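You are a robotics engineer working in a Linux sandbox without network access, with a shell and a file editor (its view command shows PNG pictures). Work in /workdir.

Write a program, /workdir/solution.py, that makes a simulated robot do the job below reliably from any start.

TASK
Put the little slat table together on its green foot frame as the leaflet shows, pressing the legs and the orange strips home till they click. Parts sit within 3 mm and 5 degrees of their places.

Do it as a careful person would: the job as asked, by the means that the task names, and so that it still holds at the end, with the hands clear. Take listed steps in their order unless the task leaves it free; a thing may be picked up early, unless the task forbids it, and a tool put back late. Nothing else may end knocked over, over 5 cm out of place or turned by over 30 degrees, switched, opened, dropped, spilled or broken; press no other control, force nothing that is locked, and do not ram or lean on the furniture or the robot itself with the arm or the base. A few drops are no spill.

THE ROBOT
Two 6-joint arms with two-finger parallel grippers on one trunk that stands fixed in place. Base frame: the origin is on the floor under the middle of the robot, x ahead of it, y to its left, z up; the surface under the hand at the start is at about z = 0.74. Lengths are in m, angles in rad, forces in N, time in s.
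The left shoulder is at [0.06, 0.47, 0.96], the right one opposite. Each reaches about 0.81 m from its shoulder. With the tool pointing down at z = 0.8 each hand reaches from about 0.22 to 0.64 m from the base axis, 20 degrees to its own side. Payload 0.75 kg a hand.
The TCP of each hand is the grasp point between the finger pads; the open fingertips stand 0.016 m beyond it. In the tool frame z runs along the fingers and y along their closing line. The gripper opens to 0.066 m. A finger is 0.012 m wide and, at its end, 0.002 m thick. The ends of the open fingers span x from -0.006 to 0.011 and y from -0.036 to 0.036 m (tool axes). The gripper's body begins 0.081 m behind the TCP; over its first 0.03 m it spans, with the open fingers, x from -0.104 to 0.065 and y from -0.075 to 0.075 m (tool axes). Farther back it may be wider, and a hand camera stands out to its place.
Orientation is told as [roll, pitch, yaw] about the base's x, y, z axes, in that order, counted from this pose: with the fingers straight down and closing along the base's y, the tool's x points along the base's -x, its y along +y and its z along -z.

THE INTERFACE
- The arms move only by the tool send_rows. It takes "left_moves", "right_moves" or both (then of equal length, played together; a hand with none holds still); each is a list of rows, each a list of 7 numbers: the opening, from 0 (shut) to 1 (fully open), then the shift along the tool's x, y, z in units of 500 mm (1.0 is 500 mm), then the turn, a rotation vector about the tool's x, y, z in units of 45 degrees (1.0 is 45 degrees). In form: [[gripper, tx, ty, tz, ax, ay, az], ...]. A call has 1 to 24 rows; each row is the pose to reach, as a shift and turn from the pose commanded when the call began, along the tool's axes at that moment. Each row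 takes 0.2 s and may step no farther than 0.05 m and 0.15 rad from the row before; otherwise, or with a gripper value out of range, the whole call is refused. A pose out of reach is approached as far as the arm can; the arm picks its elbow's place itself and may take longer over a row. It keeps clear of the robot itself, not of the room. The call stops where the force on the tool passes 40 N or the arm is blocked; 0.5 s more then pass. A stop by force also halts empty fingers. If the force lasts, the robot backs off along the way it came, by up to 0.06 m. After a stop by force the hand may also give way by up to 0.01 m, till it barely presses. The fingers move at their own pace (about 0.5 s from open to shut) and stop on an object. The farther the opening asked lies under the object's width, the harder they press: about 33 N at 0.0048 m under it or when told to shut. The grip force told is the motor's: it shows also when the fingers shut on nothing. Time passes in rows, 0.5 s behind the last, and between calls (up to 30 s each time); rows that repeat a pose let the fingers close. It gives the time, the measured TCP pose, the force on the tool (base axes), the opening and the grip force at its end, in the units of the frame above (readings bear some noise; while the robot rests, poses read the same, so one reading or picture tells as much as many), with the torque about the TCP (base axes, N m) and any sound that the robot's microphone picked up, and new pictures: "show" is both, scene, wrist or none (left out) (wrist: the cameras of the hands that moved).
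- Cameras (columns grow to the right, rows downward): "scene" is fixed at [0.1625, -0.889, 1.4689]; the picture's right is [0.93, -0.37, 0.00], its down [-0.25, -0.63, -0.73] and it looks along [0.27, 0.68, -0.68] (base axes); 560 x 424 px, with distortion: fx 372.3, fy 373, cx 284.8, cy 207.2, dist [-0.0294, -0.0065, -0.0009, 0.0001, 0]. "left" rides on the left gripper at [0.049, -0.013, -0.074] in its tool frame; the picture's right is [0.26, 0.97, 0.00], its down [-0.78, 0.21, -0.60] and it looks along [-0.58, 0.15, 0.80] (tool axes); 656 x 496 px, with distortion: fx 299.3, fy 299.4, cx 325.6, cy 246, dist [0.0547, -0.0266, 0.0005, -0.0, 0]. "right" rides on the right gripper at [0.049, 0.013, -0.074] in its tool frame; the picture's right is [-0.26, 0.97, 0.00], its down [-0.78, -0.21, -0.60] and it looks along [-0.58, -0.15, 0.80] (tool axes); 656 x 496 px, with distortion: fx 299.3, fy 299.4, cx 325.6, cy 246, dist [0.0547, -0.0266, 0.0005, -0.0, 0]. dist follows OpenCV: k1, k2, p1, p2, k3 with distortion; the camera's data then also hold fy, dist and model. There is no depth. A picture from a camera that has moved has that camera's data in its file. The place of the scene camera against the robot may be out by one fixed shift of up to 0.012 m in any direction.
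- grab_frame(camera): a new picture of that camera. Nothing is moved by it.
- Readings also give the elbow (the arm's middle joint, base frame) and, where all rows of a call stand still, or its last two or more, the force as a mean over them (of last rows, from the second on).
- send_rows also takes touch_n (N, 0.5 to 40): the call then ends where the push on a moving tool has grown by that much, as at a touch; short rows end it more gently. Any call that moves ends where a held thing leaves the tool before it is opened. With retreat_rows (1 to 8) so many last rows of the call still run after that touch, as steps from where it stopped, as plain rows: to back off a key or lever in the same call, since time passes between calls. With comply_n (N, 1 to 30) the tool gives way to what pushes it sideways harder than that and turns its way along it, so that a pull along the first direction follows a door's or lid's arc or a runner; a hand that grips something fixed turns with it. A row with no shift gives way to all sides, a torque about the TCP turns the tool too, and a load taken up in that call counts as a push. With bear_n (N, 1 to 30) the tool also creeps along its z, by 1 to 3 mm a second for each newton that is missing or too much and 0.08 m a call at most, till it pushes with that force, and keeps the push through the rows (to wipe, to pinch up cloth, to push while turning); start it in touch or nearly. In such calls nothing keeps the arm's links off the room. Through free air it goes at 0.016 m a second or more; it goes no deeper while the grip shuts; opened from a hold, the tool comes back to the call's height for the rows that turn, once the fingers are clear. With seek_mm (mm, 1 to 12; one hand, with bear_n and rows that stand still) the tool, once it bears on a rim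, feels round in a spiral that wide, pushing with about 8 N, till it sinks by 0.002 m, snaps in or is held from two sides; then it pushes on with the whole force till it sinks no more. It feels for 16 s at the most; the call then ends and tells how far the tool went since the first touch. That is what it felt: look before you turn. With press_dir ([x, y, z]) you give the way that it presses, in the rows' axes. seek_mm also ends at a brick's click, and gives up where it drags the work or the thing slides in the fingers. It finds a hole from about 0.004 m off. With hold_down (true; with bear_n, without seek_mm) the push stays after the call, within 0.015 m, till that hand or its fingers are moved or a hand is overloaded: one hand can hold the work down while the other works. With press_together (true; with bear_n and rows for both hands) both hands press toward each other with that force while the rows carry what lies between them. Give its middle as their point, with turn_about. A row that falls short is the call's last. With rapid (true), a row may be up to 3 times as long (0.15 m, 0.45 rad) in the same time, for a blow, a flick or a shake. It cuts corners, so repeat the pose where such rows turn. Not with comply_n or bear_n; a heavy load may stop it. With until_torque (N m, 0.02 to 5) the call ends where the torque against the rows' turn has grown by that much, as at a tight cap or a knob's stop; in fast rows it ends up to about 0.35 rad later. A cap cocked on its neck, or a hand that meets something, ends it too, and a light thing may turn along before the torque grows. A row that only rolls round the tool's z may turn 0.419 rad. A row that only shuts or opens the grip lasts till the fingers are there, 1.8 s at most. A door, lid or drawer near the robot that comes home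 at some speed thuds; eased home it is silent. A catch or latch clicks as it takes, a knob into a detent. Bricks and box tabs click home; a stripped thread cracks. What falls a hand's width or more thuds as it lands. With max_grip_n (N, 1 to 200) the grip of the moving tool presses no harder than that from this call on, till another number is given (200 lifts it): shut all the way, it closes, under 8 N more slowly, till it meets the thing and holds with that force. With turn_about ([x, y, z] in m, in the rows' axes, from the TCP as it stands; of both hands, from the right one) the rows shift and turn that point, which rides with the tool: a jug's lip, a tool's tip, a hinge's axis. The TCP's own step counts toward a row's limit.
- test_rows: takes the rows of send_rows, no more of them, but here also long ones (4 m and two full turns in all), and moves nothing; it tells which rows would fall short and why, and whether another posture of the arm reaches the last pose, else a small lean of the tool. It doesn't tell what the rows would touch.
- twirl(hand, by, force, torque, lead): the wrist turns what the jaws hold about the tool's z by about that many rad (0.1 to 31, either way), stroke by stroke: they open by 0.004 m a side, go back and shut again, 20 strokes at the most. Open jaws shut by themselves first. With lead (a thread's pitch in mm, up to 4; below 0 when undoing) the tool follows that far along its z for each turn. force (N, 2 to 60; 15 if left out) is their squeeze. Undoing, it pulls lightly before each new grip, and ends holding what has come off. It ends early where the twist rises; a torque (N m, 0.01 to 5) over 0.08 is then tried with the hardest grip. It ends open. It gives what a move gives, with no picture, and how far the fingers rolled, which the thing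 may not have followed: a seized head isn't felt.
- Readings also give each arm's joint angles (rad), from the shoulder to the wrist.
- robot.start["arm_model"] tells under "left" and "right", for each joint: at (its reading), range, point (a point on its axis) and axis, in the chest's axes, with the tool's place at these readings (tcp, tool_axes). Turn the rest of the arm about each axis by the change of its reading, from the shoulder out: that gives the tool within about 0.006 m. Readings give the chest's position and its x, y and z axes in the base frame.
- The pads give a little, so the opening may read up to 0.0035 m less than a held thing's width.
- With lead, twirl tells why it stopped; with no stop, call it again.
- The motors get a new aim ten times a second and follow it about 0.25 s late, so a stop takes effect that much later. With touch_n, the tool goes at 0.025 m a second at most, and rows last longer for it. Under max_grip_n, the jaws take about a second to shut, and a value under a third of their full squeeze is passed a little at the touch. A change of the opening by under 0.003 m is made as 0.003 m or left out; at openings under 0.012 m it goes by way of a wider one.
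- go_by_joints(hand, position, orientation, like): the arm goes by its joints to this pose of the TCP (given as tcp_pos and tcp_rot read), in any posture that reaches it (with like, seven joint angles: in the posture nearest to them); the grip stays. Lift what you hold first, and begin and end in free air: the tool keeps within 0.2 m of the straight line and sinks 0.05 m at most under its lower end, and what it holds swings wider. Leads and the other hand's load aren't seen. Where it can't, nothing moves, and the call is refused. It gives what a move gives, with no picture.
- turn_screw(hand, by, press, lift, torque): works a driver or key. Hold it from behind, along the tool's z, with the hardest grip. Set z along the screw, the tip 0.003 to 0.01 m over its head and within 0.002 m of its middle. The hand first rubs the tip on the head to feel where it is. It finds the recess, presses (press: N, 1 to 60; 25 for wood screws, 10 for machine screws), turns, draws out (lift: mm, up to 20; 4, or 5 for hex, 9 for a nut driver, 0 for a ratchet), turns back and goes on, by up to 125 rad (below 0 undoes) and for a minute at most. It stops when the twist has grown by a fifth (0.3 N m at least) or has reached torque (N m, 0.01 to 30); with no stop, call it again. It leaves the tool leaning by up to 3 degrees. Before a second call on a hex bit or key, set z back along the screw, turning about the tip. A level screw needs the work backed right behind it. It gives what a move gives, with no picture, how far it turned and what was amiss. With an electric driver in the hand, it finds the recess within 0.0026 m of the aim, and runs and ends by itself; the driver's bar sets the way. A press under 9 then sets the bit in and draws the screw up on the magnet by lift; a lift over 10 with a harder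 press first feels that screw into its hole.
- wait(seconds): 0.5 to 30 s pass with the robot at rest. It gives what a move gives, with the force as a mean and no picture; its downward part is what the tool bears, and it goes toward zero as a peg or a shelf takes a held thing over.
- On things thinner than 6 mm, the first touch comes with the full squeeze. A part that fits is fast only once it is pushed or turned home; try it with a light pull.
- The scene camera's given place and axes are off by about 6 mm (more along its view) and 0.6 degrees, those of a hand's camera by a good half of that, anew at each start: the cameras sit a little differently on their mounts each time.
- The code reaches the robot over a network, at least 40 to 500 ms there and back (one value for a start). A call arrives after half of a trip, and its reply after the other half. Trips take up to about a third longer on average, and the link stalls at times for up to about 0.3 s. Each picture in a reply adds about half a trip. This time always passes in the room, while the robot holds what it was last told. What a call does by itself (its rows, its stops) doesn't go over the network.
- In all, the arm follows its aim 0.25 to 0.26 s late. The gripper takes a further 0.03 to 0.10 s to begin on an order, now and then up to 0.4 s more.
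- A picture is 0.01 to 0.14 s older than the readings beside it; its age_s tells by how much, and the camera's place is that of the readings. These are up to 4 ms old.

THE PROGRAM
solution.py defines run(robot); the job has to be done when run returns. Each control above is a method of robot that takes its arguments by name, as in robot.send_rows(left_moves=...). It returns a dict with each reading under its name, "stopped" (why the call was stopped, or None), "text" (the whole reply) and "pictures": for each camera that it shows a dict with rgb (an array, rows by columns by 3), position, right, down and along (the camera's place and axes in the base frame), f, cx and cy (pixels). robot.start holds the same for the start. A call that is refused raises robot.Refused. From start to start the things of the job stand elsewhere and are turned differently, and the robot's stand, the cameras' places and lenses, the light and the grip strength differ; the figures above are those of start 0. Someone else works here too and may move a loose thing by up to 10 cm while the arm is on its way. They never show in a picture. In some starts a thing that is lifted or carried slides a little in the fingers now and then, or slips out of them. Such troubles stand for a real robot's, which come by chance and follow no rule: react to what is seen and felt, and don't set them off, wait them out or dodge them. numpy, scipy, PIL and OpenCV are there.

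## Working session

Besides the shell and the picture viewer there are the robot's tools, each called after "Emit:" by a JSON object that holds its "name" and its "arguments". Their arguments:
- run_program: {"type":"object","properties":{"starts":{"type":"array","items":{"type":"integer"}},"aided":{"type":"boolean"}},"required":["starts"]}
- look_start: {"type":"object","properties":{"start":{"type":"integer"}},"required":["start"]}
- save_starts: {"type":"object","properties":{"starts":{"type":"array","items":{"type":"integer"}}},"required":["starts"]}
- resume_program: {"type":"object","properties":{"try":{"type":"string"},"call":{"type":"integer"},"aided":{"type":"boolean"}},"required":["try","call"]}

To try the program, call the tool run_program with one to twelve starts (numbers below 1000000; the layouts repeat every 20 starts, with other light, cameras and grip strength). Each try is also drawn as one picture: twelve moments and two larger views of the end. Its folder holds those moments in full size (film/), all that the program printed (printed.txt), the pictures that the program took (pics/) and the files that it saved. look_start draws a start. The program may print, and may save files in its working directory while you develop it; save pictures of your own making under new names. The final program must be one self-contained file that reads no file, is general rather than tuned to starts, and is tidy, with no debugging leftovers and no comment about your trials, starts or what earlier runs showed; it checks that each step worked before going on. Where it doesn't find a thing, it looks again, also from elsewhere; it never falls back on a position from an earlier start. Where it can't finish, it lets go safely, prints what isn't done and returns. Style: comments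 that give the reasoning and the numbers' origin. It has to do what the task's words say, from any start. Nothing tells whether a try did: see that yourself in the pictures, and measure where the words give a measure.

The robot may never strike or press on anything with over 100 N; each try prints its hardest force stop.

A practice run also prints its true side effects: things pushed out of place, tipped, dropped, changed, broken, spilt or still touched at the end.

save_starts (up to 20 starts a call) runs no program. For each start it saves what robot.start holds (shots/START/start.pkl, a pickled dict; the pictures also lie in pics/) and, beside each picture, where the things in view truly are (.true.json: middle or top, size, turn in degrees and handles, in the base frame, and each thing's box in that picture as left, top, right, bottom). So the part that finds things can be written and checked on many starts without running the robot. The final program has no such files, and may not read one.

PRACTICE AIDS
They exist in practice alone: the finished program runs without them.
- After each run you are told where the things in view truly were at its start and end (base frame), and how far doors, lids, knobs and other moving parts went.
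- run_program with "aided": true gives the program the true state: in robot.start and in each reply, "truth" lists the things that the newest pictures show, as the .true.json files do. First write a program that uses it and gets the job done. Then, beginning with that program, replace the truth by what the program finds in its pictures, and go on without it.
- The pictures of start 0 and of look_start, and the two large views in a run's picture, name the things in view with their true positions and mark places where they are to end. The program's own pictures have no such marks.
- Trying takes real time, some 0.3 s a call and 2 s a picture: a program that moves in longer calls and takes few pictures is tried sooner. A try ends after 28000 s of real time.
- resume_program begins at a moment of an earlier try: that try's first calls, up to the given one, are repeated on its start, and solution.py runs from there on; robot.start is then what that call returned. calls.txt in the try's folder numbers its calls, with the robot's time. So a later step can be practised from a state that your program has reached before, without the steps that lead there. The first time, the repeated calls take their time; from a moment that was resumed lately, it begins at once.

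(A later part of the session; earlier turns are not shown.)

```bash
cd /workdir; cat runs/010_start*/log.txt; head -30 runs/010_start1/calls.txt | cut -c1-150
```

```text
#14 frame right 0.24 269 0.76 [001]
#14   misses [0.113] 
#16 frame right False 360 0.71 [002]
#16   misses [1.372 0.827] 
#18 frame right False 333 0.77 [003]
#18   misses [1.731 1.011 0.982] 
#20 frame right False 397 0.76 [004]
#20   misses [1.705 1.61  1.422 1.574] 
#22 frame right False 430 0.69 [005]
#22   misses [1.778 1.367 1.553 1.657 0.741] 
#31 frame left 0.58 478 0.79 [006]
#31   misses [1.769 1.367 1.528 1.693 0.734 0.39 ] 
#33 frame left False 389 0.75 [007]
#33   misses [1.767 1.366 1.522 1.704 0.734 1.345 1.489] 
#35 frame left False 372 0.74 [008]
#35   misses [1.766 1.365 1.521 1.706 0.733 1.269 1.774 0.643] 
#37 frame left False 320 0.82 [009]
#37   misses [1.765 1.365 1.519 1.71  0.733 1.955 1.683 1.68  2.374] 
#39 frame left False 335 0.8 [010]
#39   misses [1.798 1.277 1.629 1.87  0.784 2.059 1.741 2.058 2.272 4.624] 
#40 top [011]
#40 pale slat 0.8 [0.376 0.399] 174 
#40 pale slat 0.77 [0.382 0.447] 174 
#40 pale slat 0.73 [0.394 0.549] 174 
#40 pale slat 0.71 [ 0.184 -0.375] 90 
#40 dark slat 0.75 [0.373 0.348] 174 
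#40 dark slat 0.56 [0.388 0.498] 174 
#40 holder 0.61 [ 0.559 -0.171] 80 
#40 rail 0.85 [ 0.37  -0.225] 6 
#40 rail 0.83 [ 0.364 -0.081] 170 
#40 strip 0.01 [ 0.778 -0.123] 0 
#40 strip 0.0 [0.16  0.273] 104 
#40 [0.397 0.107] 108.69377693154374 [ 11.636   0.991   4.49  -42.359   2.376  -1.597  -0.395   0.611  -0.608  -2.46    2.979  -0.016   1.432] [-18.34    2.368  -4.93   25.035  -1.437  28.891  -0.495  -0.405  -1.109  -2.671   2.484   0.272  -0.062] 
#14 frame right 0.52 393 0.82 [001]
#14   misses [0.16] 
#16 frame right False 370 0.75 [002]
#16   misses [1.211 1.03 ] 
#18 frame right False 350 0.7 [003]
#18   misses [0.515 2.352 1.327] 
#20 frame right False 346 0.78 [004]
#20   misses [0.883 2.905 1.967 3.037] 
#22 frame right False 351 0.79 [005]
#22   misses [0.756 2.615 1.991 3.555 1.613] 
#31 frame left 0.12 440 0.79 [006]
#31   misses [0.752 2.62  1.976 3.573 1.598 0.076] 
#33 frame left False 366 0.73 [007]
#33   misses [0.796 2.777 1.779 3.618 1.649 1.319 2.073] 
#35 frame left False 339 0.81 [008]
#35   misses [0.768 2.716 1.848 3.589 1.632 1.73  1.318 1.683] 
#37 frame left False 349 0.75 [009]
#37   misses [0.77  2.555 2.095 3.538 1.612 1.178 3.142 2.597 1.655] 
#39 frame left False 384 0.8 [010]
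#39   misses [0.761 2.582 2.045 3.548 1.609 1.043 3.594 3.026 1.964 2.427] 
#40 top [011]
#40 pale slat 0.3 [ 0.541 -0.27 ] 84 
#40 pale slat 0.28 [ 0.574 -0.285] 84 
#40 pale slat 0.07 [0.451 0.204] 8 
#40 pale slat 0.06 [0.427 0.339] 8 
#40 dark slat 0.81 [0.418 0.393] 10 
#40 dark slat 0.8 [0.445 0.246] 10 
#40 holder 0.05 [ 0.778 -0.192] 130 
#40 rail 0.89 [ 0.373 -0.285] 174 
#40 rail 0.86 [ 0.334 -0.165] 10 
#40 strip 0.0 [ 0.163 -0.057] 74 
#40 strip 0.0 [ 0.163 -0.057] 74 
#40 [0.529 0.01 ] 74.08336722779916 [-11.231   4.439  -4.716 -20.48   -9.     21.973   0.563   0.118  -0.308   2.13   -1.748   0.212   0.919] [ -3.369  10.142 -16.039 -26.266 -62.154  32.937   1.594  -3.521  -9.306   8.577   3.908   0.292   0.889] 
1 0.8 s send_rows
2 1.6 s go_by_joints
3 4.5 s send_rows
4 5.3 s send_rows
5 6.1 s go_by_joints
6 8.8 s send_rows
7 11.4 s send_rows
8 11.5 s grab_frame
9 14.2 s send_rows
10 14.3 s grab_frame
11 17.0 s send_rows
12 17.1 s grab_frame
13 20.6 s send_rows
14 20.7 s grab_frame
15 24.3 s send_rows
16 24.4 s grab_frame
17 27.6 s send_rows
18 27.7 s grab_frame
19 32.7 s send_rows
20 32.8 s grab_frame
21 36.4 s send_rows
22 36.5 s grab_frame
23 42.1 s send_rows
24 44.8 s send_rows
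25 44.9 s grab_frame
26 47.6 s send_rows
27 47.7 s grab_frame
28 50.4 s send_rows
29 50.5 s grab_frame
30 54.0 s send_rows
```

```bash
cd /workdir; ls; ls dev dev/p runs; wc -l dev/p/*.py dev/*.py; cat dev/p/a_geo.py dev/p/b_shapes.py
```

```text
__pycache__
dev
pics
runs
shots
solution.py
start0
v
dev:
a2.py
a2b.py
a3.py
a4.py
a5.py
a6.py
crop.py
dbg.py
dims.py
e1.py
e2.py
e3.py
e4.py
e5.py
e6.py
e7.py
fing.pkl
fing.py
fing2.py
fing3.py
harness.py
k1.py
k2.py
kin0.py
lay.py
lib0.py
mk.sh
mm.py
mont.py
p
plot.py
vis0.py
vis1.py
x1.py

dev/p:
a_geo.py
b_shapes.py
c_vision.py
d_parts.py
e_arm.py
g_job.py

runs:
002_start1
003_start0
004_start0
004_start20
005_start19
005_start9
006_start16
006_start19
007_start5
008_start5
009_start26
009_start5
010_start1
010_start8
   73 dev/p/a_geo.py
  147 dev/p/b_shapes.py
  224 dev/p/c_vision.py
   32 dev/p/d_parts.py
  302 dev/p/e_arm.py
   90 dev/p/g_job.py
   13 dev/a2.py
    8 dev/a2b.py
   18 dev/a3.py
   19 dev/a4.py
   27 dev/a5.py
   27 dev/a6.py
   10 dev/crop.py
   22 dev/dbg.py
   53 dev/dims.py
   16 dev/e1.py
   20 dev/e2.py
   34 dev/e3.py
   31 dev/e4.py
   26 dev/e5.py
   22 dev/e6.py
   13 dev/e7.py
   26 dev/fing.py
   71 dev/fing2.py
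   29 dev/fing3.py
   45 dev/harness.py
   27 dev/k1.py
   17 dev/k2.py
   23 dev/kin0.py
   12 dev/lay.py
   58 dev/lib0.py
   12 dev/mm.py
   17 dev/mont.py
   23 dev/plot.py
  127 dev/vis0.py
   72 dev/vis1.py
    5 dev/x1.py
 1791 total
import itertools
from dataclasses import dataclass, replace

import cv2
import numpy as np
from scipy.optimize import least_squares
from scipy.spatial.transform import Rotation

MM = 0.001
DEG = np.pi / 180
AXES = np.eye(3)


class Trouble(Exception):
    """A step did not work."""


# ---------------------------------------------------------------- poses (4 x 4 matrices)

def pose(rotation=AXES, position=(0, 0, 0)):
    out = np.eye(4)
    out[:3, :3], out[:3, 3] = rotation, position
    return out


def about_y(angle):
    c, s = np.cos(angle), np.sin(angle)
    return np.array([[c, 0, s], [0, 1, 0], [-s, 0, c]])


def about_z(angle):
    c, s = np.cos(angle), np.sin(angle)
    return np.array([[c, -s, 0], [s, c, 0], [0, 0, 1]])


def at(x=0.0, y=0.0, z=0.0, yaw=0.0):
    return pose(about_z(yaw), (x, y, z))


def inverse(a):
    return pose(a[:3, :3].T, -a[:3, :3].T @ a[:3, 3])


def carry(a, points):
    return np.asarray(points) @ a[:3, :3].T + a[:3, 3]


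def twist(six):
    """The pose made of a shift and a rotation vector."""
    return pose(cv2.Rodrigues(np.array(six[3:6], float))[0], six[:3])


def untwist(a):
    return np.r_[a[:3, 3], Rotation.from_matrix(a[:3, :3]).as_rotvec()]


def gap(a, b):
    """Shift and turn that lead from pose a to pose b, along the base's axes."""
    return untwist(pose(b[:3, :3] @ a[:3, :3].T, b[:3, 3] - a[:3, 3]))


def heading(a):
    return np.arctan2(a[1, 0], a[0, 0])


def levelled(a):
    return at(*a[:3, 3], heading(a))


def ramp(value, low, high):
    return np.clip((value - low) / (high - low), 0, 1)


# ---------------------------------------------------------------- shapes
# A model is a list of shapes. A shape tells the edges it shows to an eye, where a sight line runs
# through it, and how far points lie from it, all in its own frame. An edge is (points, direction
# along it, direction out of the shape, cue, size); the cue names what tells inside from outside.

def circle(angles):
    out = np.c_[np.cos(angles), np.sin(angles), np.zeros(len(angles))]
    return out, np.c_[-out[:, 1], out[:, 0], out[:, 2]]


@dataclass(frozen=True)
class Box:
    """Stands on its pose, centred in x and y."""
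    place: np.ndarray
    size: tuple
    cue: str = ""
    rounding: float = 0.0

    def corners(self):
        x, y, z = self.size
        return np.array([[-x / 2, -y / 2, 0], [x / 2, y / 2, z]])

    def edges(self, eye):
        ends = self.corners()
        faces = (eye < ends[0], eye > ends[1])
        for along, i, j in ((0, 1, 2), (1, 0, 2)):
            count = max(6, int(self.size[along] / (4 * MM)))
            for side, top in itertools.product((0, 1), (0, 1)):
                if not (faces[side][i] or faces[top][j]):
                    continue
                points = np.empty((count, 3))
                points[:, along] = np.linspace(ends[0, along] + 3 * MM, ends[1, along] - 3 * MM, count)
                points[:, i], points[:, j] = ends[side, i], ends[top, j]
                out = AXES[i] * (2 * side - 1) + AXES[j] * (2 * top - 1)
                if faces[side][i] and faces[top][j]:
                    # The crease between the lit top and a side: a rounded one shows at its middle.
                    yield points - 0.3 * self.rounding * out, AXES[along], out * [1, 1, -1], "crease", 3 * MM
                else:
                    graze = np.cross(AXES[along], points[0] - eye)
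                    graze *= np.sign(graze @ out) / np.linalg.norm(graze)
                    # A lower edge lies in the thing's own shadow: it is trusted only when it is
                    # seen so steeply that the side above it shrinks to a line.
                    cue = self.cue if top or abs(graze[2]) < 0.12 else "under " + self.cue
                    yield points + self.rounding * (graze - out), AXES[along], out, cue, 1.0

    def crossing(self, eye, rays):
        inset = 0.3 * MM + self.rounding / 2
        low, high = self.corners()
        a, b = (low + inset - eye) / rays, (high - inset - eye) / rays
        return np.minimum(a, b).max(1), np.maximum(a, b).min(1)

    def distance(self, points):
        low, high = self.corners()
        over = np.maximum(low - points, points - high)
        return np.linalg.norm(np.maximum(over, 0), axis=-1) + np.minimum(over.max(-1), 0)


@dataclass(frozen=True)
class Post:
    """An upright cylinder that stands on its pose. Its top may be chamfered."""
    place: np.ndarray
    radius: float
    height: float
    cue: str = ""
    chamfer: tuple = (0.0, 0.0)  # radius lost, height lost

    def edges(self, eye):
        away = np.hypot(eye[0], eye[1])
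        front, half = np.arctan2(eye[1], eye[0]), np.arccos(min(1, self.radius / away))
        shaft = self.height - self.chamfer[1]
        if away > 2 * self.radius:
            heights = np.linspace(0, shaft, 2 + max(4, int(shaft / (3 * MM))))[1:-1, None] * AXES[2]
            for out in circle(front + np.array([-half, half]))[0]:
                yield self.radius * out + heights, AXES[2], out, self.cue, self.radius / 2
        if self.cue != "metal":
            # Of a chamfered top, the rim that reaches farther from the eye makes the outline.
            steep = self.chamfer[0] * eye[2] > self.chamfer[1] * away
            radius, z = (self.radius, shaft) if steep else (self.radius - self.chamfer[0], self.height)
            out, along = circle(front + np.pi + np.linspace(-1, 1, 9))
            yield radius * out + z * AXES[2], along, out, self.cue, self.radius / 4

    def crossing(self, eye, rays):
        inset = 0.3 * MM + self.chamfer[0] / 2
        a, b = (rays[:, :2] ** 2).sum(1), rays[:, :2] @ eye[:2]
        root = np.sqrt(np.maximum(b * b - a * (eye[:2] @ eye[:2] - (self.radius - inset) ** 2), 0))
        low, high = (0.3 * MM - eye[2]) / rays[:, 2], (self.height - inset - eye[2]) / rays[:, 2]
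        return (np.maximum((-b - root) / a, np.minimum(low, high)),
                np.minimum((-b + root) / a, np.maximum(low, high)))

    def distance(self, points):
        radial = np.hypot(points[..., 0], points[..., 1]) - self.radius
        upright = np.maximum(-points[..., 2], points[..., 2] - self.height)
        return np.hypot(np.maximum(radial, 0), np.maximum(upright, 0)) + np.minimum(np.maximum(radial, upright), 0)


@dataclass(frozen=True)
class Ring:
    """A level circle: the rim of a hole, or the bright top of a peg or of a leg's shoulder."""
    place: np.ndarray
    radius: float
    cue: str

    def edges(self, eye):
        if eye[2] > 0.25 * np.linalg.norm(eye):
            out, along = circle(np.linspace(0, 2 * np.pi, 16, endpoint=False))
            yield self.radius * out, along, out, self.cue, min(self.radius, 4 * MM)


def moved(model, by):
    return [replace(shape, place=by @ shape.place) for shape in model]


def solids(model):
    return [shape for shape in model if not isinstance(shape, Ring)]


def unseen(model, eye, points):
    """Which points the model hides from the eye."""
    hidden = np.zeros(len(points), bool)
    for shape in solids(model):
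        into = inverse(shape.place)
        origin = carry(into, eye)
        enter, leave = shape.crossing(origin, carry(into, points) - origin + 1e-9)
        hidden |= (enter < leave) & (enter < 1) & (leave > 0)
    return hidden


def outline(model, eye):
    """All edge samples that face the eye, as arrays in the model's frame."""
    columns = [[], [], [], [], []]
    for shape in model:
        if shape.cue:
            turn = shape.place[:3, :3].T
            for points, along, out, cue, size in shape.edges(carry(inverse(shape.place), eye)):
                spread = np.zeros_like(points)
                items = (carry(shape.place, points), (along + spread) @ turn, (out + spread) @ turn,
                         [cue] * len(points), [size] * len(points))
                for column, item in zip(columns, items):
                    column.append(item)
    return [np.concatenate(column) for column in columns]


def clearance(points, model):
    """Least distance between the points (last but one axis) and the model."""
    return np.min([shape.distance(carry(inverse(shape.place), points)).min(-1) for shape in solids(model)], axis=0)
```

```bash
cd /workdir; cat dev/p/c_vision.py dev/p/d_parts.py
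```

```text
# ---------------------------------------------------------------- pictures
# Colour cues run from 0 to 1 and use ratios, so that brightness hardly matters. The limits lie
# between the parts' colours: green (90, 170, 115), orange (230, 115, 60), pale wood (215, 175, 100),
# dark wood (110, 72, 58) with greyer streaks, against a grey table.

def saturation(c):
    return (c[..., 0] - c[..., 2]) / (c[..., 0] + 8)


def redness(c):
    return (c[..., 0] - c[..., 1]) / (c[..., 0] + 8)


def brightness(c):
    return np.log(c.mean(-1) + 10)


def green(c):
    return ramp((c[..., 1] - np.maximum(c[..., 0], 0.9 * c[..., 2])) / (c[..., 1] + 12), 0.08, 0.28)


def orange(c):
    return ramp(saturation(c), 0.45, 0.62) * ramp(redness(c), 0.28, 0.40)


def pale(c):
    return ramp(saturation(c), 0.18, 0.36) * ramp(redness(c) / (np.abs(saturation(c)) + 0.01), 0.64, 0.54)


def brown(c):
    return (ramp(redness(c), 0.05, 0.15) * ramp(redness(c) / (np.abs(saturation(c)) + 0.01), 0.50, 0.60)
            * ramp(saturation(c), 0.66, 0.56))


CUES = {
    "green": green,
    "orange": orange,
    "pale": lambda c: pale(c) * brightness(c) / 2,
    "brown": lambda c: ramp(saturation(c), 0.0, 0.25),
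    "crease": lambda c: 2 * brightness(c),
    "bright": lambda c: 1.5 * brightness(c),
    "hole": lambda c: -1.5 * brightness(c),
    "black": lambda c: -1.5 * brightness(c) - green(c),
    "finger": lambda c: -1.5 * brightness(c) - 2 * np.ptp(c, axis=-1) / (c.max(-1) + 20),
}


class Picture:
    def __init__(self, data):
        self.rgb = np.asarray(data["rgb"], np.float32)
        self.focal = np.array([data["f"], data.get("fy", data["f"])])
        self.centre = np.array([data["cx"], data["cy"]])
        self.dist = np.array(data.get("dist", np.zeros(5)), float)
        self.covered = np.zeros(self.rgb.shape[:2], np.uint8)

    def project(self, points):
        """Pixels of points given in the camera's frame; what lies outside the view stays outside."""
        xy = np.clip(points[..., :2] / np.maximum(points[..., 2:], 1e-3), -1.6, 1.6)
        x, y = xy[..., 0], xy[..., 1]
        k1, k2, p1, p2, k3 = self.dist
        square = np.minimum(x * x + y * y, 2.2)
        gain = 1 + square * (k1 + square * (k2 + square * k3))
        return np.stack([x * gain + 2 * p1 * x * y + p2 * (square + 2 * x * x),
                         y * gain + 2 * p2 * x * y + p1 * (square + 2 * y * y)], -1) * self.focal + self.centre

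    def colours(self, pixels):
        return cv2.remap(self.rgb, pixels.astype(np.float32), None, cv2.INTER_LINEAR, borderMode=cv2.BORDER_REPLICATE)

    def shows(self, points):
        """Which points lie inside the picture and are not covered."""
        limit = np.array(self.covered.shape[::-1]) - 4
        pixels = self.project(points)
        index = np.clip(pixels, 0, limit).astype(int)
        return ((points[..., 2] > 0.02) & (pixels > 3).all(-1) & (pixels < limit).all(-1)
                & (self.covered[index[..., 1], index[..., 0]] == 0))

    def cover(self, corners):
        """Leaves out of account what lies behind the convex body with these corners (camera's frame)."""
        share = np.linspace(0, 1, 9)[:, None, None, None]
        points = (corners[:, None] * share + corners[None] * (1 - share)).reshape(-1, 3)
        points = points[points[:, 2] > 0.004]
        if len(points):
            pixels = points[:, :2] / points[:, 2:] * self.focal * 1.015 + self.centre  # 1.015: the lens's mean bulge
            hull = cv2.convexHull(np.round(pixels).astype(np.int32))
            cv2.fillConvexPoly(self.covered, hull, 1)
            cv2.polylines(self.covered, [hull], True, 1, 9)

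    def steps(self, pixels, normals, cues, reach):
        """The three likeliest edges on each pixel's normal, as offsets and merits (0 to 1)."""
        span = np.arange(-reach - 4, reach + 4.01, 0.5)
        line = pixels[:, None] + span[None, :, None] * normals[:, None]
        aside = 0.8 * (normals[:, ::-1] * [-1, 1])[:, None]
        profile = (self.colours(line) + self.colours(line + aside) + self.colours(line - aside)) / 3

        def slide(values, kernel):
            return cv2.filter2D(values, -1, np.array([kernel], np.float32), borderType=cv2.BORDER_REPLICATE)

        # The cue says whether a step goes the right way; the colour's slope says exactly where it is.
        rightness = np.ones(profile.shape[:2], np.float32)
        for cue in set(cues) - {"metal"}:
            inside = CUES[cue.split()[-1]](profile[cues == cue])
            rightness[cues == cue] = slide(inside, [0.5] * 4 + [0] * 3 + [-0.5] * 4)
        slope = np.linalg.norm(slide(profile, np.array([-1, -2, -1.5, 0, 1.5, 2, 1]) / 4.5), axis=-1)
        before, here, after = slope[:, 6:-8], slope[:, 7:-7], slope[:, 8:-6]
        offsets = span[7:-7] + 0.5 * np.clip(0.5 * (before - after) / np.minimum(before - 2 * here + after, -1e-6), -0.5, 0.5)
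        peak = (here > before) & (here >= after) & (here > 3)  # under 3 grey levels it is grain
        merits = peak * np.clip(rightness[:, 7:-7], 0, 1) * here / (here + 8)
        best = np.argsort(-merits * np.exp(-0.5 * (offsets / reach) ** 2), axis=1)[:, :3]
        return np.take_along_axis(offsets, best, 1), np.take_along_axis(merits, best, 1)


@dataclass
class Fit:
    pose: np.ndarray         # of the model, in the camera's frame
    information: np.ndarray  # what the picture alone tells of a twist of that pose
    points: np.ndarray       # the edge samples in view, in the model's frame
    along: np.ndarray        # their directions
    found: np.ndarray        # which of them lie on an edge of the picture

    def share(self, which=slice(None)):
        """The part of the samples that was found; a handful of samples counts for little."""
        return self.found[which].sum() / (len(self.found[which]) + 3)


def fit_edges(picture, samples, guess, sigma, reach):
    """Moves a model till its edges lie on the picture's. `samples` gives the edge samples for an
    eye, `sigma` how far `guess` may be off (m and rad, model's axes), `reach` the first search (px)."""
    offset, prior = np.zeros(6), np.diag(np.asarray(sigma, float) ** -2)
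    while True:
        last = reach <= 2
        current = guess @ twist(offset)
        edges = samples(inverse(current)[:3, 3])
        seen = carry(current, edges[0])
        use = picture.shows(seen) & (np.maximum(edges[4] * picture.focal[0] / np.abs(seen[:, 2]), 3) >= reach)
        if reach < 6:
            use &= ~np.char.startswith(edges[3], "under") | (edges[3] == "under orange")
        points, along, out, cues = (column[use] for column in edges[:4])
        if len(points) < 6:
            if last:
                return Fit(current, np.zeros((6, 6)), points, along, np.zeros(len(points), bool))
            reach = max(2, reach / 2)
            continue
        pixels = picture.project(seen[use])
        normals = (picture.project(carry(current, points + 1e-4 * along)) - pixels)[:, ::-1] * [-1, 1]
        outward = picture.project(carry(current, points + 1e-4 * out)) - pixels
        normals *= (np.sign((normals * outward).sum(1)) / (np.linalg.norm(normals, axis=1) + 1e-12))[:, None]
        offsets, merits = picture.steps(pixels, normals, cues, reach)

        def across(six):
            return ((picture.project(carry(guess @ twist(six), points)) - pixels) * normals).sum(1)

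        slopes = np.stack([(across(offset + 1e-6 * unit) - across(offset)) / 1e-6 for unit in np.eye(6)], 1)
        for width in np.array([0.6, 0.45, 0.3, 0.25, 0.25]) * reach:
            misses = across(offset)[:, None] - offsets
            weights = merits / (1 + (misses / width) ** 2) ** 2
            pick = weights.argmax(1)[:, None]
            miss, weight, merit = (np.take_along_axis(a, pick, 1)[:, 0] for a in (misses, weights, merits))
            weight = weight / max(1, reach / 4) ** 2  # a sample counts as good to about 1 px at the end
            information = slopes.T @ (slopes * weight[:, None])
            offset = offset - np.linalg.solve(information + prior, slopes.T @ (weight * miss) + prior @ offset)
        if last:
            return Fit(guess @ twist(offset), information, points, along, (np.abs(miss) < 1) & (merit > 0.15))
        reach = max(2, reach / 2)


def fit_model(picture, model, guess, sigma, reach, screens=()):
    """Fits a model; `screens` are further shapes, in its frame, that may hide it."""
    def samples(eye):
        edges = outline(model, eye)
        free = ~unseen([*model, *screens], eye, edges[0])
        return [column[free] for column in edges]

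    return fit_edges(picture, samples, guess, sigma, reach)


class TopView:
    """Pictures laid onto a level plane, for finding things by their colour and footprint."""
    CELL = 3 * MM

    def __init__(self, views, x_range, y_range, z):
        self.xs, self.ys = np.arange(*x_range, self.CELL), np.arange(*y_range, self.CELL)
        grid = np.stack(np.meshgrid(self.xs, self.ys, [z], indexing="ij"), -1)[:, :, 0]
        self.rgb = np.zeros(grid.shape, np.float32)
        sharpest = np.zeros(grid.shape[:2])
        for picture, camera in views:
            seen = carry(inverse(camera), grid)
            sharpness = picture.shows(seen) * (camera[2, 3] - z) / np.linalg.norm(seen, axis=-1) ** 3
            better = sharpness > sharpest
            self.rgb[better] = picture.colours(picture.project(seen))[better]
            sharpest = np.maximum(sharpest, sharpness)
        self.known = (sharpest > 0).astype(np.float32)
        self.z = z

    def cells(self, place, model, margin):
        grid = np.stack(np.meshgrid(self.xs, self.ys, [0.0], indexing="ij"), -1)
        return clearance(grid, footprint(moved(model, place))) < margin

    def strike_out(self, place, model):
        """What has been recognised is no evidence for anything else."""
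        self.rgb[self.cells(place, model, 5 * MM)] = 128

    def find(self, model, cue, yaws=np.arange(0, 180, 2) * DEG):
        """The best place for the model's footprint and its score: 1 when it is wholly seen, filled
        with the colour, and a 9 mm band round it is free of it."""
        colour = cue(self.rgb) * self.known
        steps = np.arange(-52, 53) * self.CELL
        grid = np.stack(np.meshgrid(steps, steps, [0.0], indexing="ij"), -1)
        best = (-np.inf, None)
        for yaw in yaws:
            away = clearance(carry(at(yaw=-yaw), grid), footprint(model))
            inside, band = (away < -0.5 * MM).astype(np.float32), ((away > 2 * MM) & (away < 11 * MM)).astype(np.float32)
            score = (cv2.filter2D(2 * colour - self.known, -1, inside / inside.sum(), borderType=cv2.BORDER_CONSTANT)
                     - cv2.filter2D(colour, -1, band / band.sum(), borderType=cv2.BORDER_CONSTANT))
            i, j = np.unravel_index(score.argmax(), score.shape)
            if score[i, j] > best[0]:
                best = (float(score[i, j]), at(self.xs[i], self.ys[j], 0, yaw))
        return best


def footprint(model):
    """The model's boxes, drawn out far up and down."""
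    return [Box(at(z=-2 - box.place[2, 3]) @ levelled(box.place), (*box.size[:2], 4.0)) for box in model if isinstance(box, Box)]


# ---------------------------------------------------------------- the kit
# Sizes as measured in close-up pictures. Each part's frame lies in the middle of its underside,
# with x along its length; the foot frame's x runs along its crossbar.

TABLE = 0.74
BAR_X, SOCKET_Y = 0.095, 0.068
PEGS = (np.arange(6) - 2.5) * 0.034
SOCKET_TOP = 0.034
LEG_BODY, SPIGOT = 0.090, 0.012
RAIL_BODY, PEG = 0.014, 0.014
SLAT_BODY = 0.008

FRAME = [Box(at(), (2 * BAR_X, 0.022, 0.012), "green", 2 * MM)]
for _x in (-BAR_X, BAR_X):
    FRAME.append(Box(at(_x), (0.026, 0.200, 0.012), "green", 2 * MM))
    for _y in (-SOCKET_Y, SOCKET_Y):
        FRAME.append(Post(at(_x, _y, 0.012), 0.012, SOCKET_TOP - 0.012, "black"))
        FRAME.append(Ring(at(_x, _y, SOCKET_TOP), 0.0087, "hole"))
LEG = [Post(at(), 0.008, LEG_BODY, "metal"), Ring(at(z=LEG_BODY), 0.008, "bright"),
       Post(at(z=LEG_BODY), 0.005, SPIGOT, "black", (1.5 * MM, 3 * MM))]
RAIL = [Box(at(), (0.204, 0.022, RAIL_BODY), "green")]
RAIL += [Ring(at(x, 0, RAIL_BODY), 0.0055, "hole") for x in (-SOCKET_Y, SOCKET_Y)]
RAIL += [Post(at(x, 0, RAIL_BODY), 0.0028, PEG) for x in PEGS]
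RAIL += [Ring(at(x, 0, RAIL_BODY + PEG), 0.0018, "bright") for x in PEGS]
STRIP = [Box(at(), (0.204, 0.018, 0.012), "orange", 1.5 * MM)]
HOLDER = [Box(at(), (0.200, 0.055, 0.026), "pale")]


def slat(cue):
    return [Box(at(), (0.240, 0.030, SLAT_BODY), cue)] + [Ring(at(x, 0, SLAT_BODY), 0.0035, "hole") for x in (-BAR_X, BAR_X)]
```

```bash
cd /workdir; cat dev/p/e_arm.py
```

```text
# ---------------------------------------------------------------- the arms
# Link lengths and joint ranges are those of the robot's arm model; the ranges keep a little spare.

UPPER_ARM = np.array([0.05955, 0, 0.3])
FOREARM, HAND = 0.3, 0.1997
JOINT_LOW = np.array([-2.6, -1.5, 0.36, -2.6, 0.25, -2.98])
JOINT_HIGH = np.array([2.6, 1.17, 2.75, 2.6, 2.12, 2.98])
OPENING = 0.066
FINGERS_DOWN = np.diag([-1.0, 1.0, -1.0])

# Measured by moving each joint to and fro in small steps, and by pressing on the table:
PLAY = np.array([5, 15, 5, 2, 2, 5]) * 1e-3         # half the band in which friction holds a joint, rad
SAG = np.array([0, 18, 7, 0, 0, 0]) * 1e-3          # middle of that band (reading less command), rad
SCATTER = np.array([1.3, 3, 3]) * 1e-3              # how unevenly the three big joints step, rad
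STIFFNESS = np.array([150, 270, 200, 40, 60, 8.0])  # N m per rad

# The finger's outline as the hand's camera sees it: x, y (outward from its pad) and z in the tool
# frame, mm. Each edge is start, end and the direction out of the finger.
FINGER_EDGES = np.array([[[7.0, 0, 16.2], [0.0, 0, 16.2], [0, 0, 1]],
                         [[-2.1, 0.2, 14.4], [-16.4, 4.1, -25.4], [-1, 0, 0]],
                         [[8.7, 3.4, 14.0], [15.3, 17.0, -18.2], [1, 1, 0.5]]]) * MM
FINGER_BODIES = [np.array(corners) * MM for corners in (
    [[8.3, 0, 16.2], [8.3, 2.5, 16.2], [-1.5, 0, 16.2], [-1.5, 2.5, 16.2],
     [21, 7, -45], [21, 29, -45], [-27, 7, -55], [-27, 30, -55]],
    [[x, y, z] for x, z in ((17, -27), (26, -38), (29, -46), (29, -56), (10, -56)) for y in (5.5, 27)],
    [[x, y, z] for x in (-30, 25) for y in (6, 30) for z in (-50, -80)])]
PAD = np.array([3.4, 0, 16.2]) * MM  # middle of the fingertips' end, tool frame


def forward(shoulder, q):
    upper = about_z(q[0]) @ about_y(q[1])
    fore = upper @ about_y(q[2])
    tool = fore @ about_z(q[3]) @ about_y(q[4]) @ about_z(q[5])
    return pose(tool, shoulder + upper @ UPPER_ARM + FOREARM * fore[:, 2] + HAND * tool[:, 2])


def backward(shoulder, tools):
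    """Joint angles (elbow up) for one tool pose or an array of them. Beyond reach, the elbow's
    angle runs on below its range."""
    wrist = tools[..., :3, 3] - HAND * tools[..., :3, 2] - shoulder
    x, y, z = np.moveaxis(wrist, -1, 0)
    upper, crank = np.linalg.norm(UPPER_ARM), np.arctan2(UPPER_ARM[0], UPPER_ARM[2])
    cosine = (x * x + y * y + z * z - upper ** 2 - FOREARM ** 2) / (2 * upper * FOREARM)
    bend = np.arccos(np.clip(cosine, -1, 1))
    turn = np.arctan2(y, x)
    lean = np.arctan2(np.hypot(x, y), z) - np.arctan2(FOREARM * np.sin(bend), upper + FOREARM * np.cos(bend)) - crank
    slope = lean + bend + crank
    fore = Rotation.from_euler("ZY", np.stack([turn, slope], -1).reshape(-1, 2)).as_matrix()
    hand = np.swapaxes(fore.reshape(tools.shape[:-2] + (3, 3)), -1, -2) @ tools[..., :3, :3]
    return np.stack([turn, lean, bend + crank - np.maximum(cosine - 1, 0), np.arctan2(hand[..., 1, 2], hand[..., 0, 2]),
                     np.arccos(np.clip(hand[..., 2, 2], -1, 1)), np.arctan2(hand[..., 2, 1], -hand[..., 2, 0])], -1)


def jacobian(function, q):
    here = function(q)
    return np.stack([gap(here, function(q + 1e-6 * unit)) / 1e-6 for unit in np.eye(6)], 1)


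def tool_at(position, yaw=0.0, tilt=0.0):
    """Fingers down and closing across the heading `yaw`, then swung forward by `tilt`."""
    return pose(about_z(yaw) @ about_y(-tilt) @ FINGERS_DOWN, position)


def between(a, b, share):
    step = gap(a, b) * share
    return pose(twist(step)[:3, :3] @ a[:3, :3], a[:3, 3] + step[:3])


class Arm:
    """One arm with its camera. Poses given to it and by it are true ones, unless they are called aims."""

    def __init__(self, robot, side):
        self.robot, self.side = robot, side
        self.sign = 1 if side == "left" else -1
        self.shoulder = np.array([0.06, 0.47 * self.sign, 0.96])
        # What the readings get wrong: six joint zeros, a twist of the tool, the shoulder's height.
        self.errors = np.zeros(13)
        # The hand's camera in the tool frame, from the robot's data sheet till the fingers tell better.
        s = self.sign
        axes = np.array([[0.2562 * s, 0.9666, 0], [-0.7758, 0.2056 * s, -0.5966], [-0.5767, 0.1528 * s, 0.8025]])
        self.eye = pose(Rotation.from_matrix(axes.T).as_matrix(), (0.0487, -0.0128 * s, -0.0738))
        self.sag = SAG.copy()
        self.opening = OPENING
        self.read(robot.start)
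        self.aim, self.aim_known = forward(self.shoulder, self.q - self.sag), False

    # -- what the arm knows of itself

    def read(self, reply):
        """The joint angles and the TCP are read with separate noise, so both are merged."""
        def reading(name):
            return np.array(reply[f"{self.side}_{name}"])

        self.reply = reply
        q = reading("joint angles")[[0, 1, 3, 4, 5, 6]] * [-self.sign, 1, 1, -self.sign, 1, -self.sign]
        tcp = pose(Rotation.from_euler("xyz", reading("tcp_rot")).as_matrix() @ FINGERS_DOWN, reading("tcp_pos"))
        weights = np.array([3.5] * 3 + [1] * 3)  # noise: 0.16 mm and 0.55 mrad, against 0.55 mrad a joint
        slopes = jacobian(lambda a: forward(self.shoulder, a), q) * weights[:, None]
        miss = gap(forward(self.shoulder, q), tcp) * weights
        self.q = q + np.linalg.solve(slopes.T @ slopes + np.eye(6), slopes.T @ miss)
        self.width = float(reading("gripper_width"))
        self.force = np.array(reply.get(f"{self.side}_mean force", reading("ft_force")))

    def tool(self, q=None, errors=None):
        q, errors = self.q if q is None else q, self.errors if errors is None else errors
        return forward(self.shoulder + errors[12] * AXES[2], q + errors[:6]) @ twist(errors[6:12])

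    def joints_for(self, tools):
        shoulder = self.shoulder + self.errors[12] * AXES[2]
        return backward(shoulder, tools @ inverse(twist(self.errors[6:12]))) - self.errors[:6]

    def spare(self, tools):
        """How far, in rad, the tightest joint is from the end of its range."""
        q = self.joints_for(tools)
        return np.minimum(q - JOINT_LOW, JOINT_HIGH - q).min(-1)

    # -- seeing

    def picture(self):
        reply = self.robot.grab_frame(camera=self.side)
        self.read({**self.reply, **reply})
        picture = Picture(reply["pictures"][self.side])
        picture.q, picture.width = self.q, self.width
        return self.mask(picture)

    def mask(self, picture):
        picture.covered[:] = 0
        for body, side in itertools.product(FINGER_BODIES, (-1, 1)):
            picture.cover(carry(inverse(self.eye), (body + [0, picture.width / 2, 0]) * [1, side, 1]))
        return picture

    def camera(self, picture):
        return self.tool(picture.q) @ self.eye

    def viewpoint(self, point, yaw, tilt, distance, ahead=20 * DEG):
        """The tool pose that shows the point `ahead` of the fingers' direction. Up to about
        24 degrees the picture is free of the fingers."""
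        seen = self.eye[:3, 3] * [1, 0, 1] + distance * np.array([-np.sin(ahead), 0, np.cos(ahead)])
        return tool_at(point, yaw, tilt) @ at(*-seen)

    def bearing(self, point):
        return np.arctan2(point[1] - self.shoulder[1], point[0] - self.shoulder[0])

    def find_eye(self, pictures):
        """The camera sits some millimetres off its stated place; the fingers' outline shows where."""
        columns = [[], [], []]
        for (start, end, out), side in itertools.product(FINGER_EDGES, (-1, 1)):
            points = np.linspace(start, end, 10 if start[2] == end[2] else 30) + [0, pictures[0].width / 2, 0]
            for column, item in zip(columns, (points, (end - start) * 20, out / MM)):
                column.append(np.broadcast_to(item, points.shape) * [1, side, 1])
        edges = [np.vstack(column) for column in columns]
        edges += [np.full(len(edges[0]), "finger"), np.ones(len(edges[0]))]
        fits = []
        for picture in pictures:
            picture.covered[:] = 0
            fits.append(fit_edges(picture, lambda eye: edges, inverse(self.eye), [4 * MM] * 3 + [0.006] * 3, 40))
        good = sorted((fit for fit in fits if fit.share() > 0.6), key=Fit.share)[-3:]
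        if not good:
            raise Trouble(f"the {self.side} camera does not show its fingers clearly")
        self.eye = self.eye @ twist(np.median([untwist(inverse(fit.pose @ self.eye)) for fit in good], axis=0))
        for picture in pictures:
            self.mask(picture)

    # -- moving

    def play(self, aims, **options):
        """Sends aims as rows. Returns why the robot stopped, if it did."""
        for first in range(0, len(aims), 24):
            batch = aims[first:first + 24]
            scale = np.array([0.5] * 3 + [np.pi / 4] * 3)
            rows = [[self.opening / OPENING, *map(float, untwist(inverse(self.aim) @ aim) / scale)] for aim in batch]
            self.read(self.robot.send_rows(**{f"{self.side}_moves": rows}, show="none", **options))
            self.aim = batch[-1]
            if self.reply["stopped"] or "out of reach" in self.reply["text"]:
                # The robot has put its aim about where the tool is, without telling exactly where.
                self.aim, self.aim_known = forward(self.shoulder, self.q), False
                return self.reply["stopped"] or "out of reach"
        return None

    def learn_aim(self):
        """Makes the robot's aim known again by giving it outright. Only for free air."""
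        turn = Rotation.from_matrix(self.aim[:3, :3] @ FINGERS_DOWN).as_euler("xyz")
        self.read(self.robot.go_by_joints(hand=self.side, position=self.aim[:3, 3].tolist(), orientation=turn.tolist(),
                                          like=list(self.reply[f"{self.side}_joint angles"])))
        self.aim_known = not self.reply["stopped"]

    def drive(self, waypoints, pace=0.03):
        """Goes through joint angles (as they will read) in rows of at most `pace` m and 0.13 rad.
        Each joint's command leads by the play on the side toward which it moves."""
        command, previous, aims = backward(self.shoulder, self.aim), self.q, []
        for q in waypoints:
            goal = q - self.sag + PLAY * np.tanh((q - previous) / 0.004)
            fine = [forward(self.shoulder, command + share * (goal - command)) for share in np.linspace(0, 1, 9)]
            size = np.array([untwist(inverse(a) @ b) for a, b in zip(fine, fine[1:])]) * 8
            count = int(np.ceil(max(np.linalg.norm(size[:, :3], axis=1).max() / pace,
                                    np.linalg.norm(size[:, 3:], axis=1).max() / 0.13, 1)))
            aims += [forward(self.shoulder, command + k / count * (goal - command)) for k in range(1, count + 1)]
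            command, previous = goal, q
        stop = self.play(aims)
        if stop:
            raise Trouble(f"the {self.side} arm stopped: {stop}")

    def line(self, start, goal, pace=0.03):
        size = gap(start, goal)
        count = int(np.ceil(max(np.linalg.norm(size[:3]) / (0.95 * pace), np.linalg.norm(size[3:]) / 0.12, 1)))
        tools = np.array([between(start, goal, k / count) for k in range(1, count + 1)])
        # High up and far out the arm cannot hold the tool upright: it is drawn in toward the shoulder.
        for tool in tools:
            inward = (self.shoulder - tool[:3, 3]) * [1, 1, 0]
            for _ in range(40):
                if self.joints_for(tool)[2] > JOINT_LOW[2] - 0.02:
                    break
                tool[:3, 3] += 2 * MM * inward / np.linalg.norm(inward)
        return list(self.joints_for(tools))

    def glide(self, *goals, pace=0.03):
        """Straight lines through the goals."""
        stations = [self.tool(), *goals]
        self.drive([q for a, b in zip(stations, goals) for q in self.line(a, b, pace)], pace)

    def travel(self, goal, height):
        """Up to `height`, across by the joints, and down to the goal."""
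        def raised(tool):
            return at(z=max(0, height - tool[2, 3])) @ tool

        if not self.aim_known:
            self.glide(raised(self.tool()))
            self.learn_aim()
        up = self.line(self.tool(), raised(self.tool()))
        down = self.line(goal, raised(goal))[::-1] + [self.joints_for(goal)]
        across = []
        for share in (0.25, 0.5, 0.75):
            middle = self.tool(up[-1] + share * (down[0] - up[-1]))
            across.append(self.line(middle, raised(middle))[-1])
        far = np.abs(down[0] - up[-1]).max() > 0.3
        self.drive(up + across * int(far) + down)

    def grip(self, opening, **options):
        self.opening = float(np.clip(opening, 0, OPENING))
        self.play([self.aim], **options)

    def miss(self, goal, held):
        """How far the goal lies from the frame `held` (given in the tool's), along the goal's axes."""
        return np.kron(np.eye(2), goal[:3, :3].T) @ gap(self.tool() @ held, goal)

    def nudge(self, goal, held, tolerance, learn=True):
        """One small step toward the goal. The big joints step unevenly, so each is left held by its
        friction unless moving it promises to do better than the wrist alone can."""
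        slopes = np.kron(np.eye(2), goal[:3, :3].T) @ jacobian(lambda q: self.tool(q) @ held, self.q) / tolerance[:, None]
        miss = self.miss(goal, held) / tolerance
        choices = []
        for big in itertools.product((False, True), repeat=3):
            moving = np.array(big + (True,) * 3)
            step = np.zeros(6)
            step[moving] = np.linalg.lstsq(slopes[:, moving], miss, rcond=None)[0]
            spread = ((slopes[:, :3] * SCATTER * big) ** 2).sum()
            choices.append((((miss - slopes @ step) ** 2).sum() + spread, moving, step))
        _, moving, step = min(choices, key=lambda choice: choice[0])
        wanted = self.q + step
        self.drive([wanted], pace=0.01)
        if learn:
            self.sag += np.clip(self.q - wanted, -0.015, 0.015) * np.where(moving, [0.7, 0.7, 0.7, 0.4, 0.4, 0.4], 0.7)

    def settle(self, goal, tolerance, held=np.eye(4), tries=8):
        """Nudges till the miss is within the tolerance (m and rad, along the goal's axes)."""
        for _ in range(tries):
            if (np.abs(self.miss(goal, held)) < tolerance).all():
                return True
            self.nudge(goal, held, tolerance)
        return bool((np.abs(self.miss(goal, held)) < tolerance).all())


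def calibrate(arms, sightings):
    """Finds the arms' errors from sightings (arm, picture, fit, stay) of the foot frame: it lies flat
    on the table, and in the same place in all sightings of one stay."""
    stays = sorted({stay for *_, stay in sightings})
    places = {stay: levelled(arm.camera(picture) @ fit.pose) for arm, picture, fit, stay in sightings}
    # Joint zeros are off by a few degrees; the tool and the shoulder are nearly where they should be.
    sigma = np.tile([0.015] * 3 + [0.04] * 3 + [1.5 * MM] * 3 + [0.004] * 3 + [2 * MM], len(arms))
    noise = np.diag([0.3 * MM] * 3 + [0.003, 0.003, 0.001]) ** 2
    roots = [np.linalg.cholesky(np.linalg.inv(np.linalg.inv(fit.information + np.eye(6)) + noise)).T
             for _, _, fit, _ in sightings]

    def unpack(x):
        return (dict(zip(arms, x[:len(sigma)].reshape(-1, 13))),
                {stay: at(*(places[stay][:2, 3] + shift[:2]), TABLE, heading(places[stay]) + shift[2])
                 for stay, shift in zip(stays, x[len(sigma):].reshape(-1, 3))})

    def misses(x):
        errors, frames = unpack(x)
        return np.concatenate([x[:len(sigma)] / sigma] + [
            root @ untwist(inverse(arm.tool(picture.q, errors[arm]) @ arm.eye @ fit.pose) @ frames[stay])
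            for (arm, picture, fit, stay), root in zip(sightings, roots)])

    start = np.concatenate([arm.errors for arm in arms] + [np.zeros(3 * len(stays))])
    solution = least_squares(misses, start, loss="soft_l1", f_scale=2, x_scale=0.01)
    errors, frames = unpack(solution.x)
    for arm in arms:
        arm.errors = errors[arm]
    return frames, np.linalg.norm(solution.fun[len(sigma):].reshape(-1, 6), axis=1)
```

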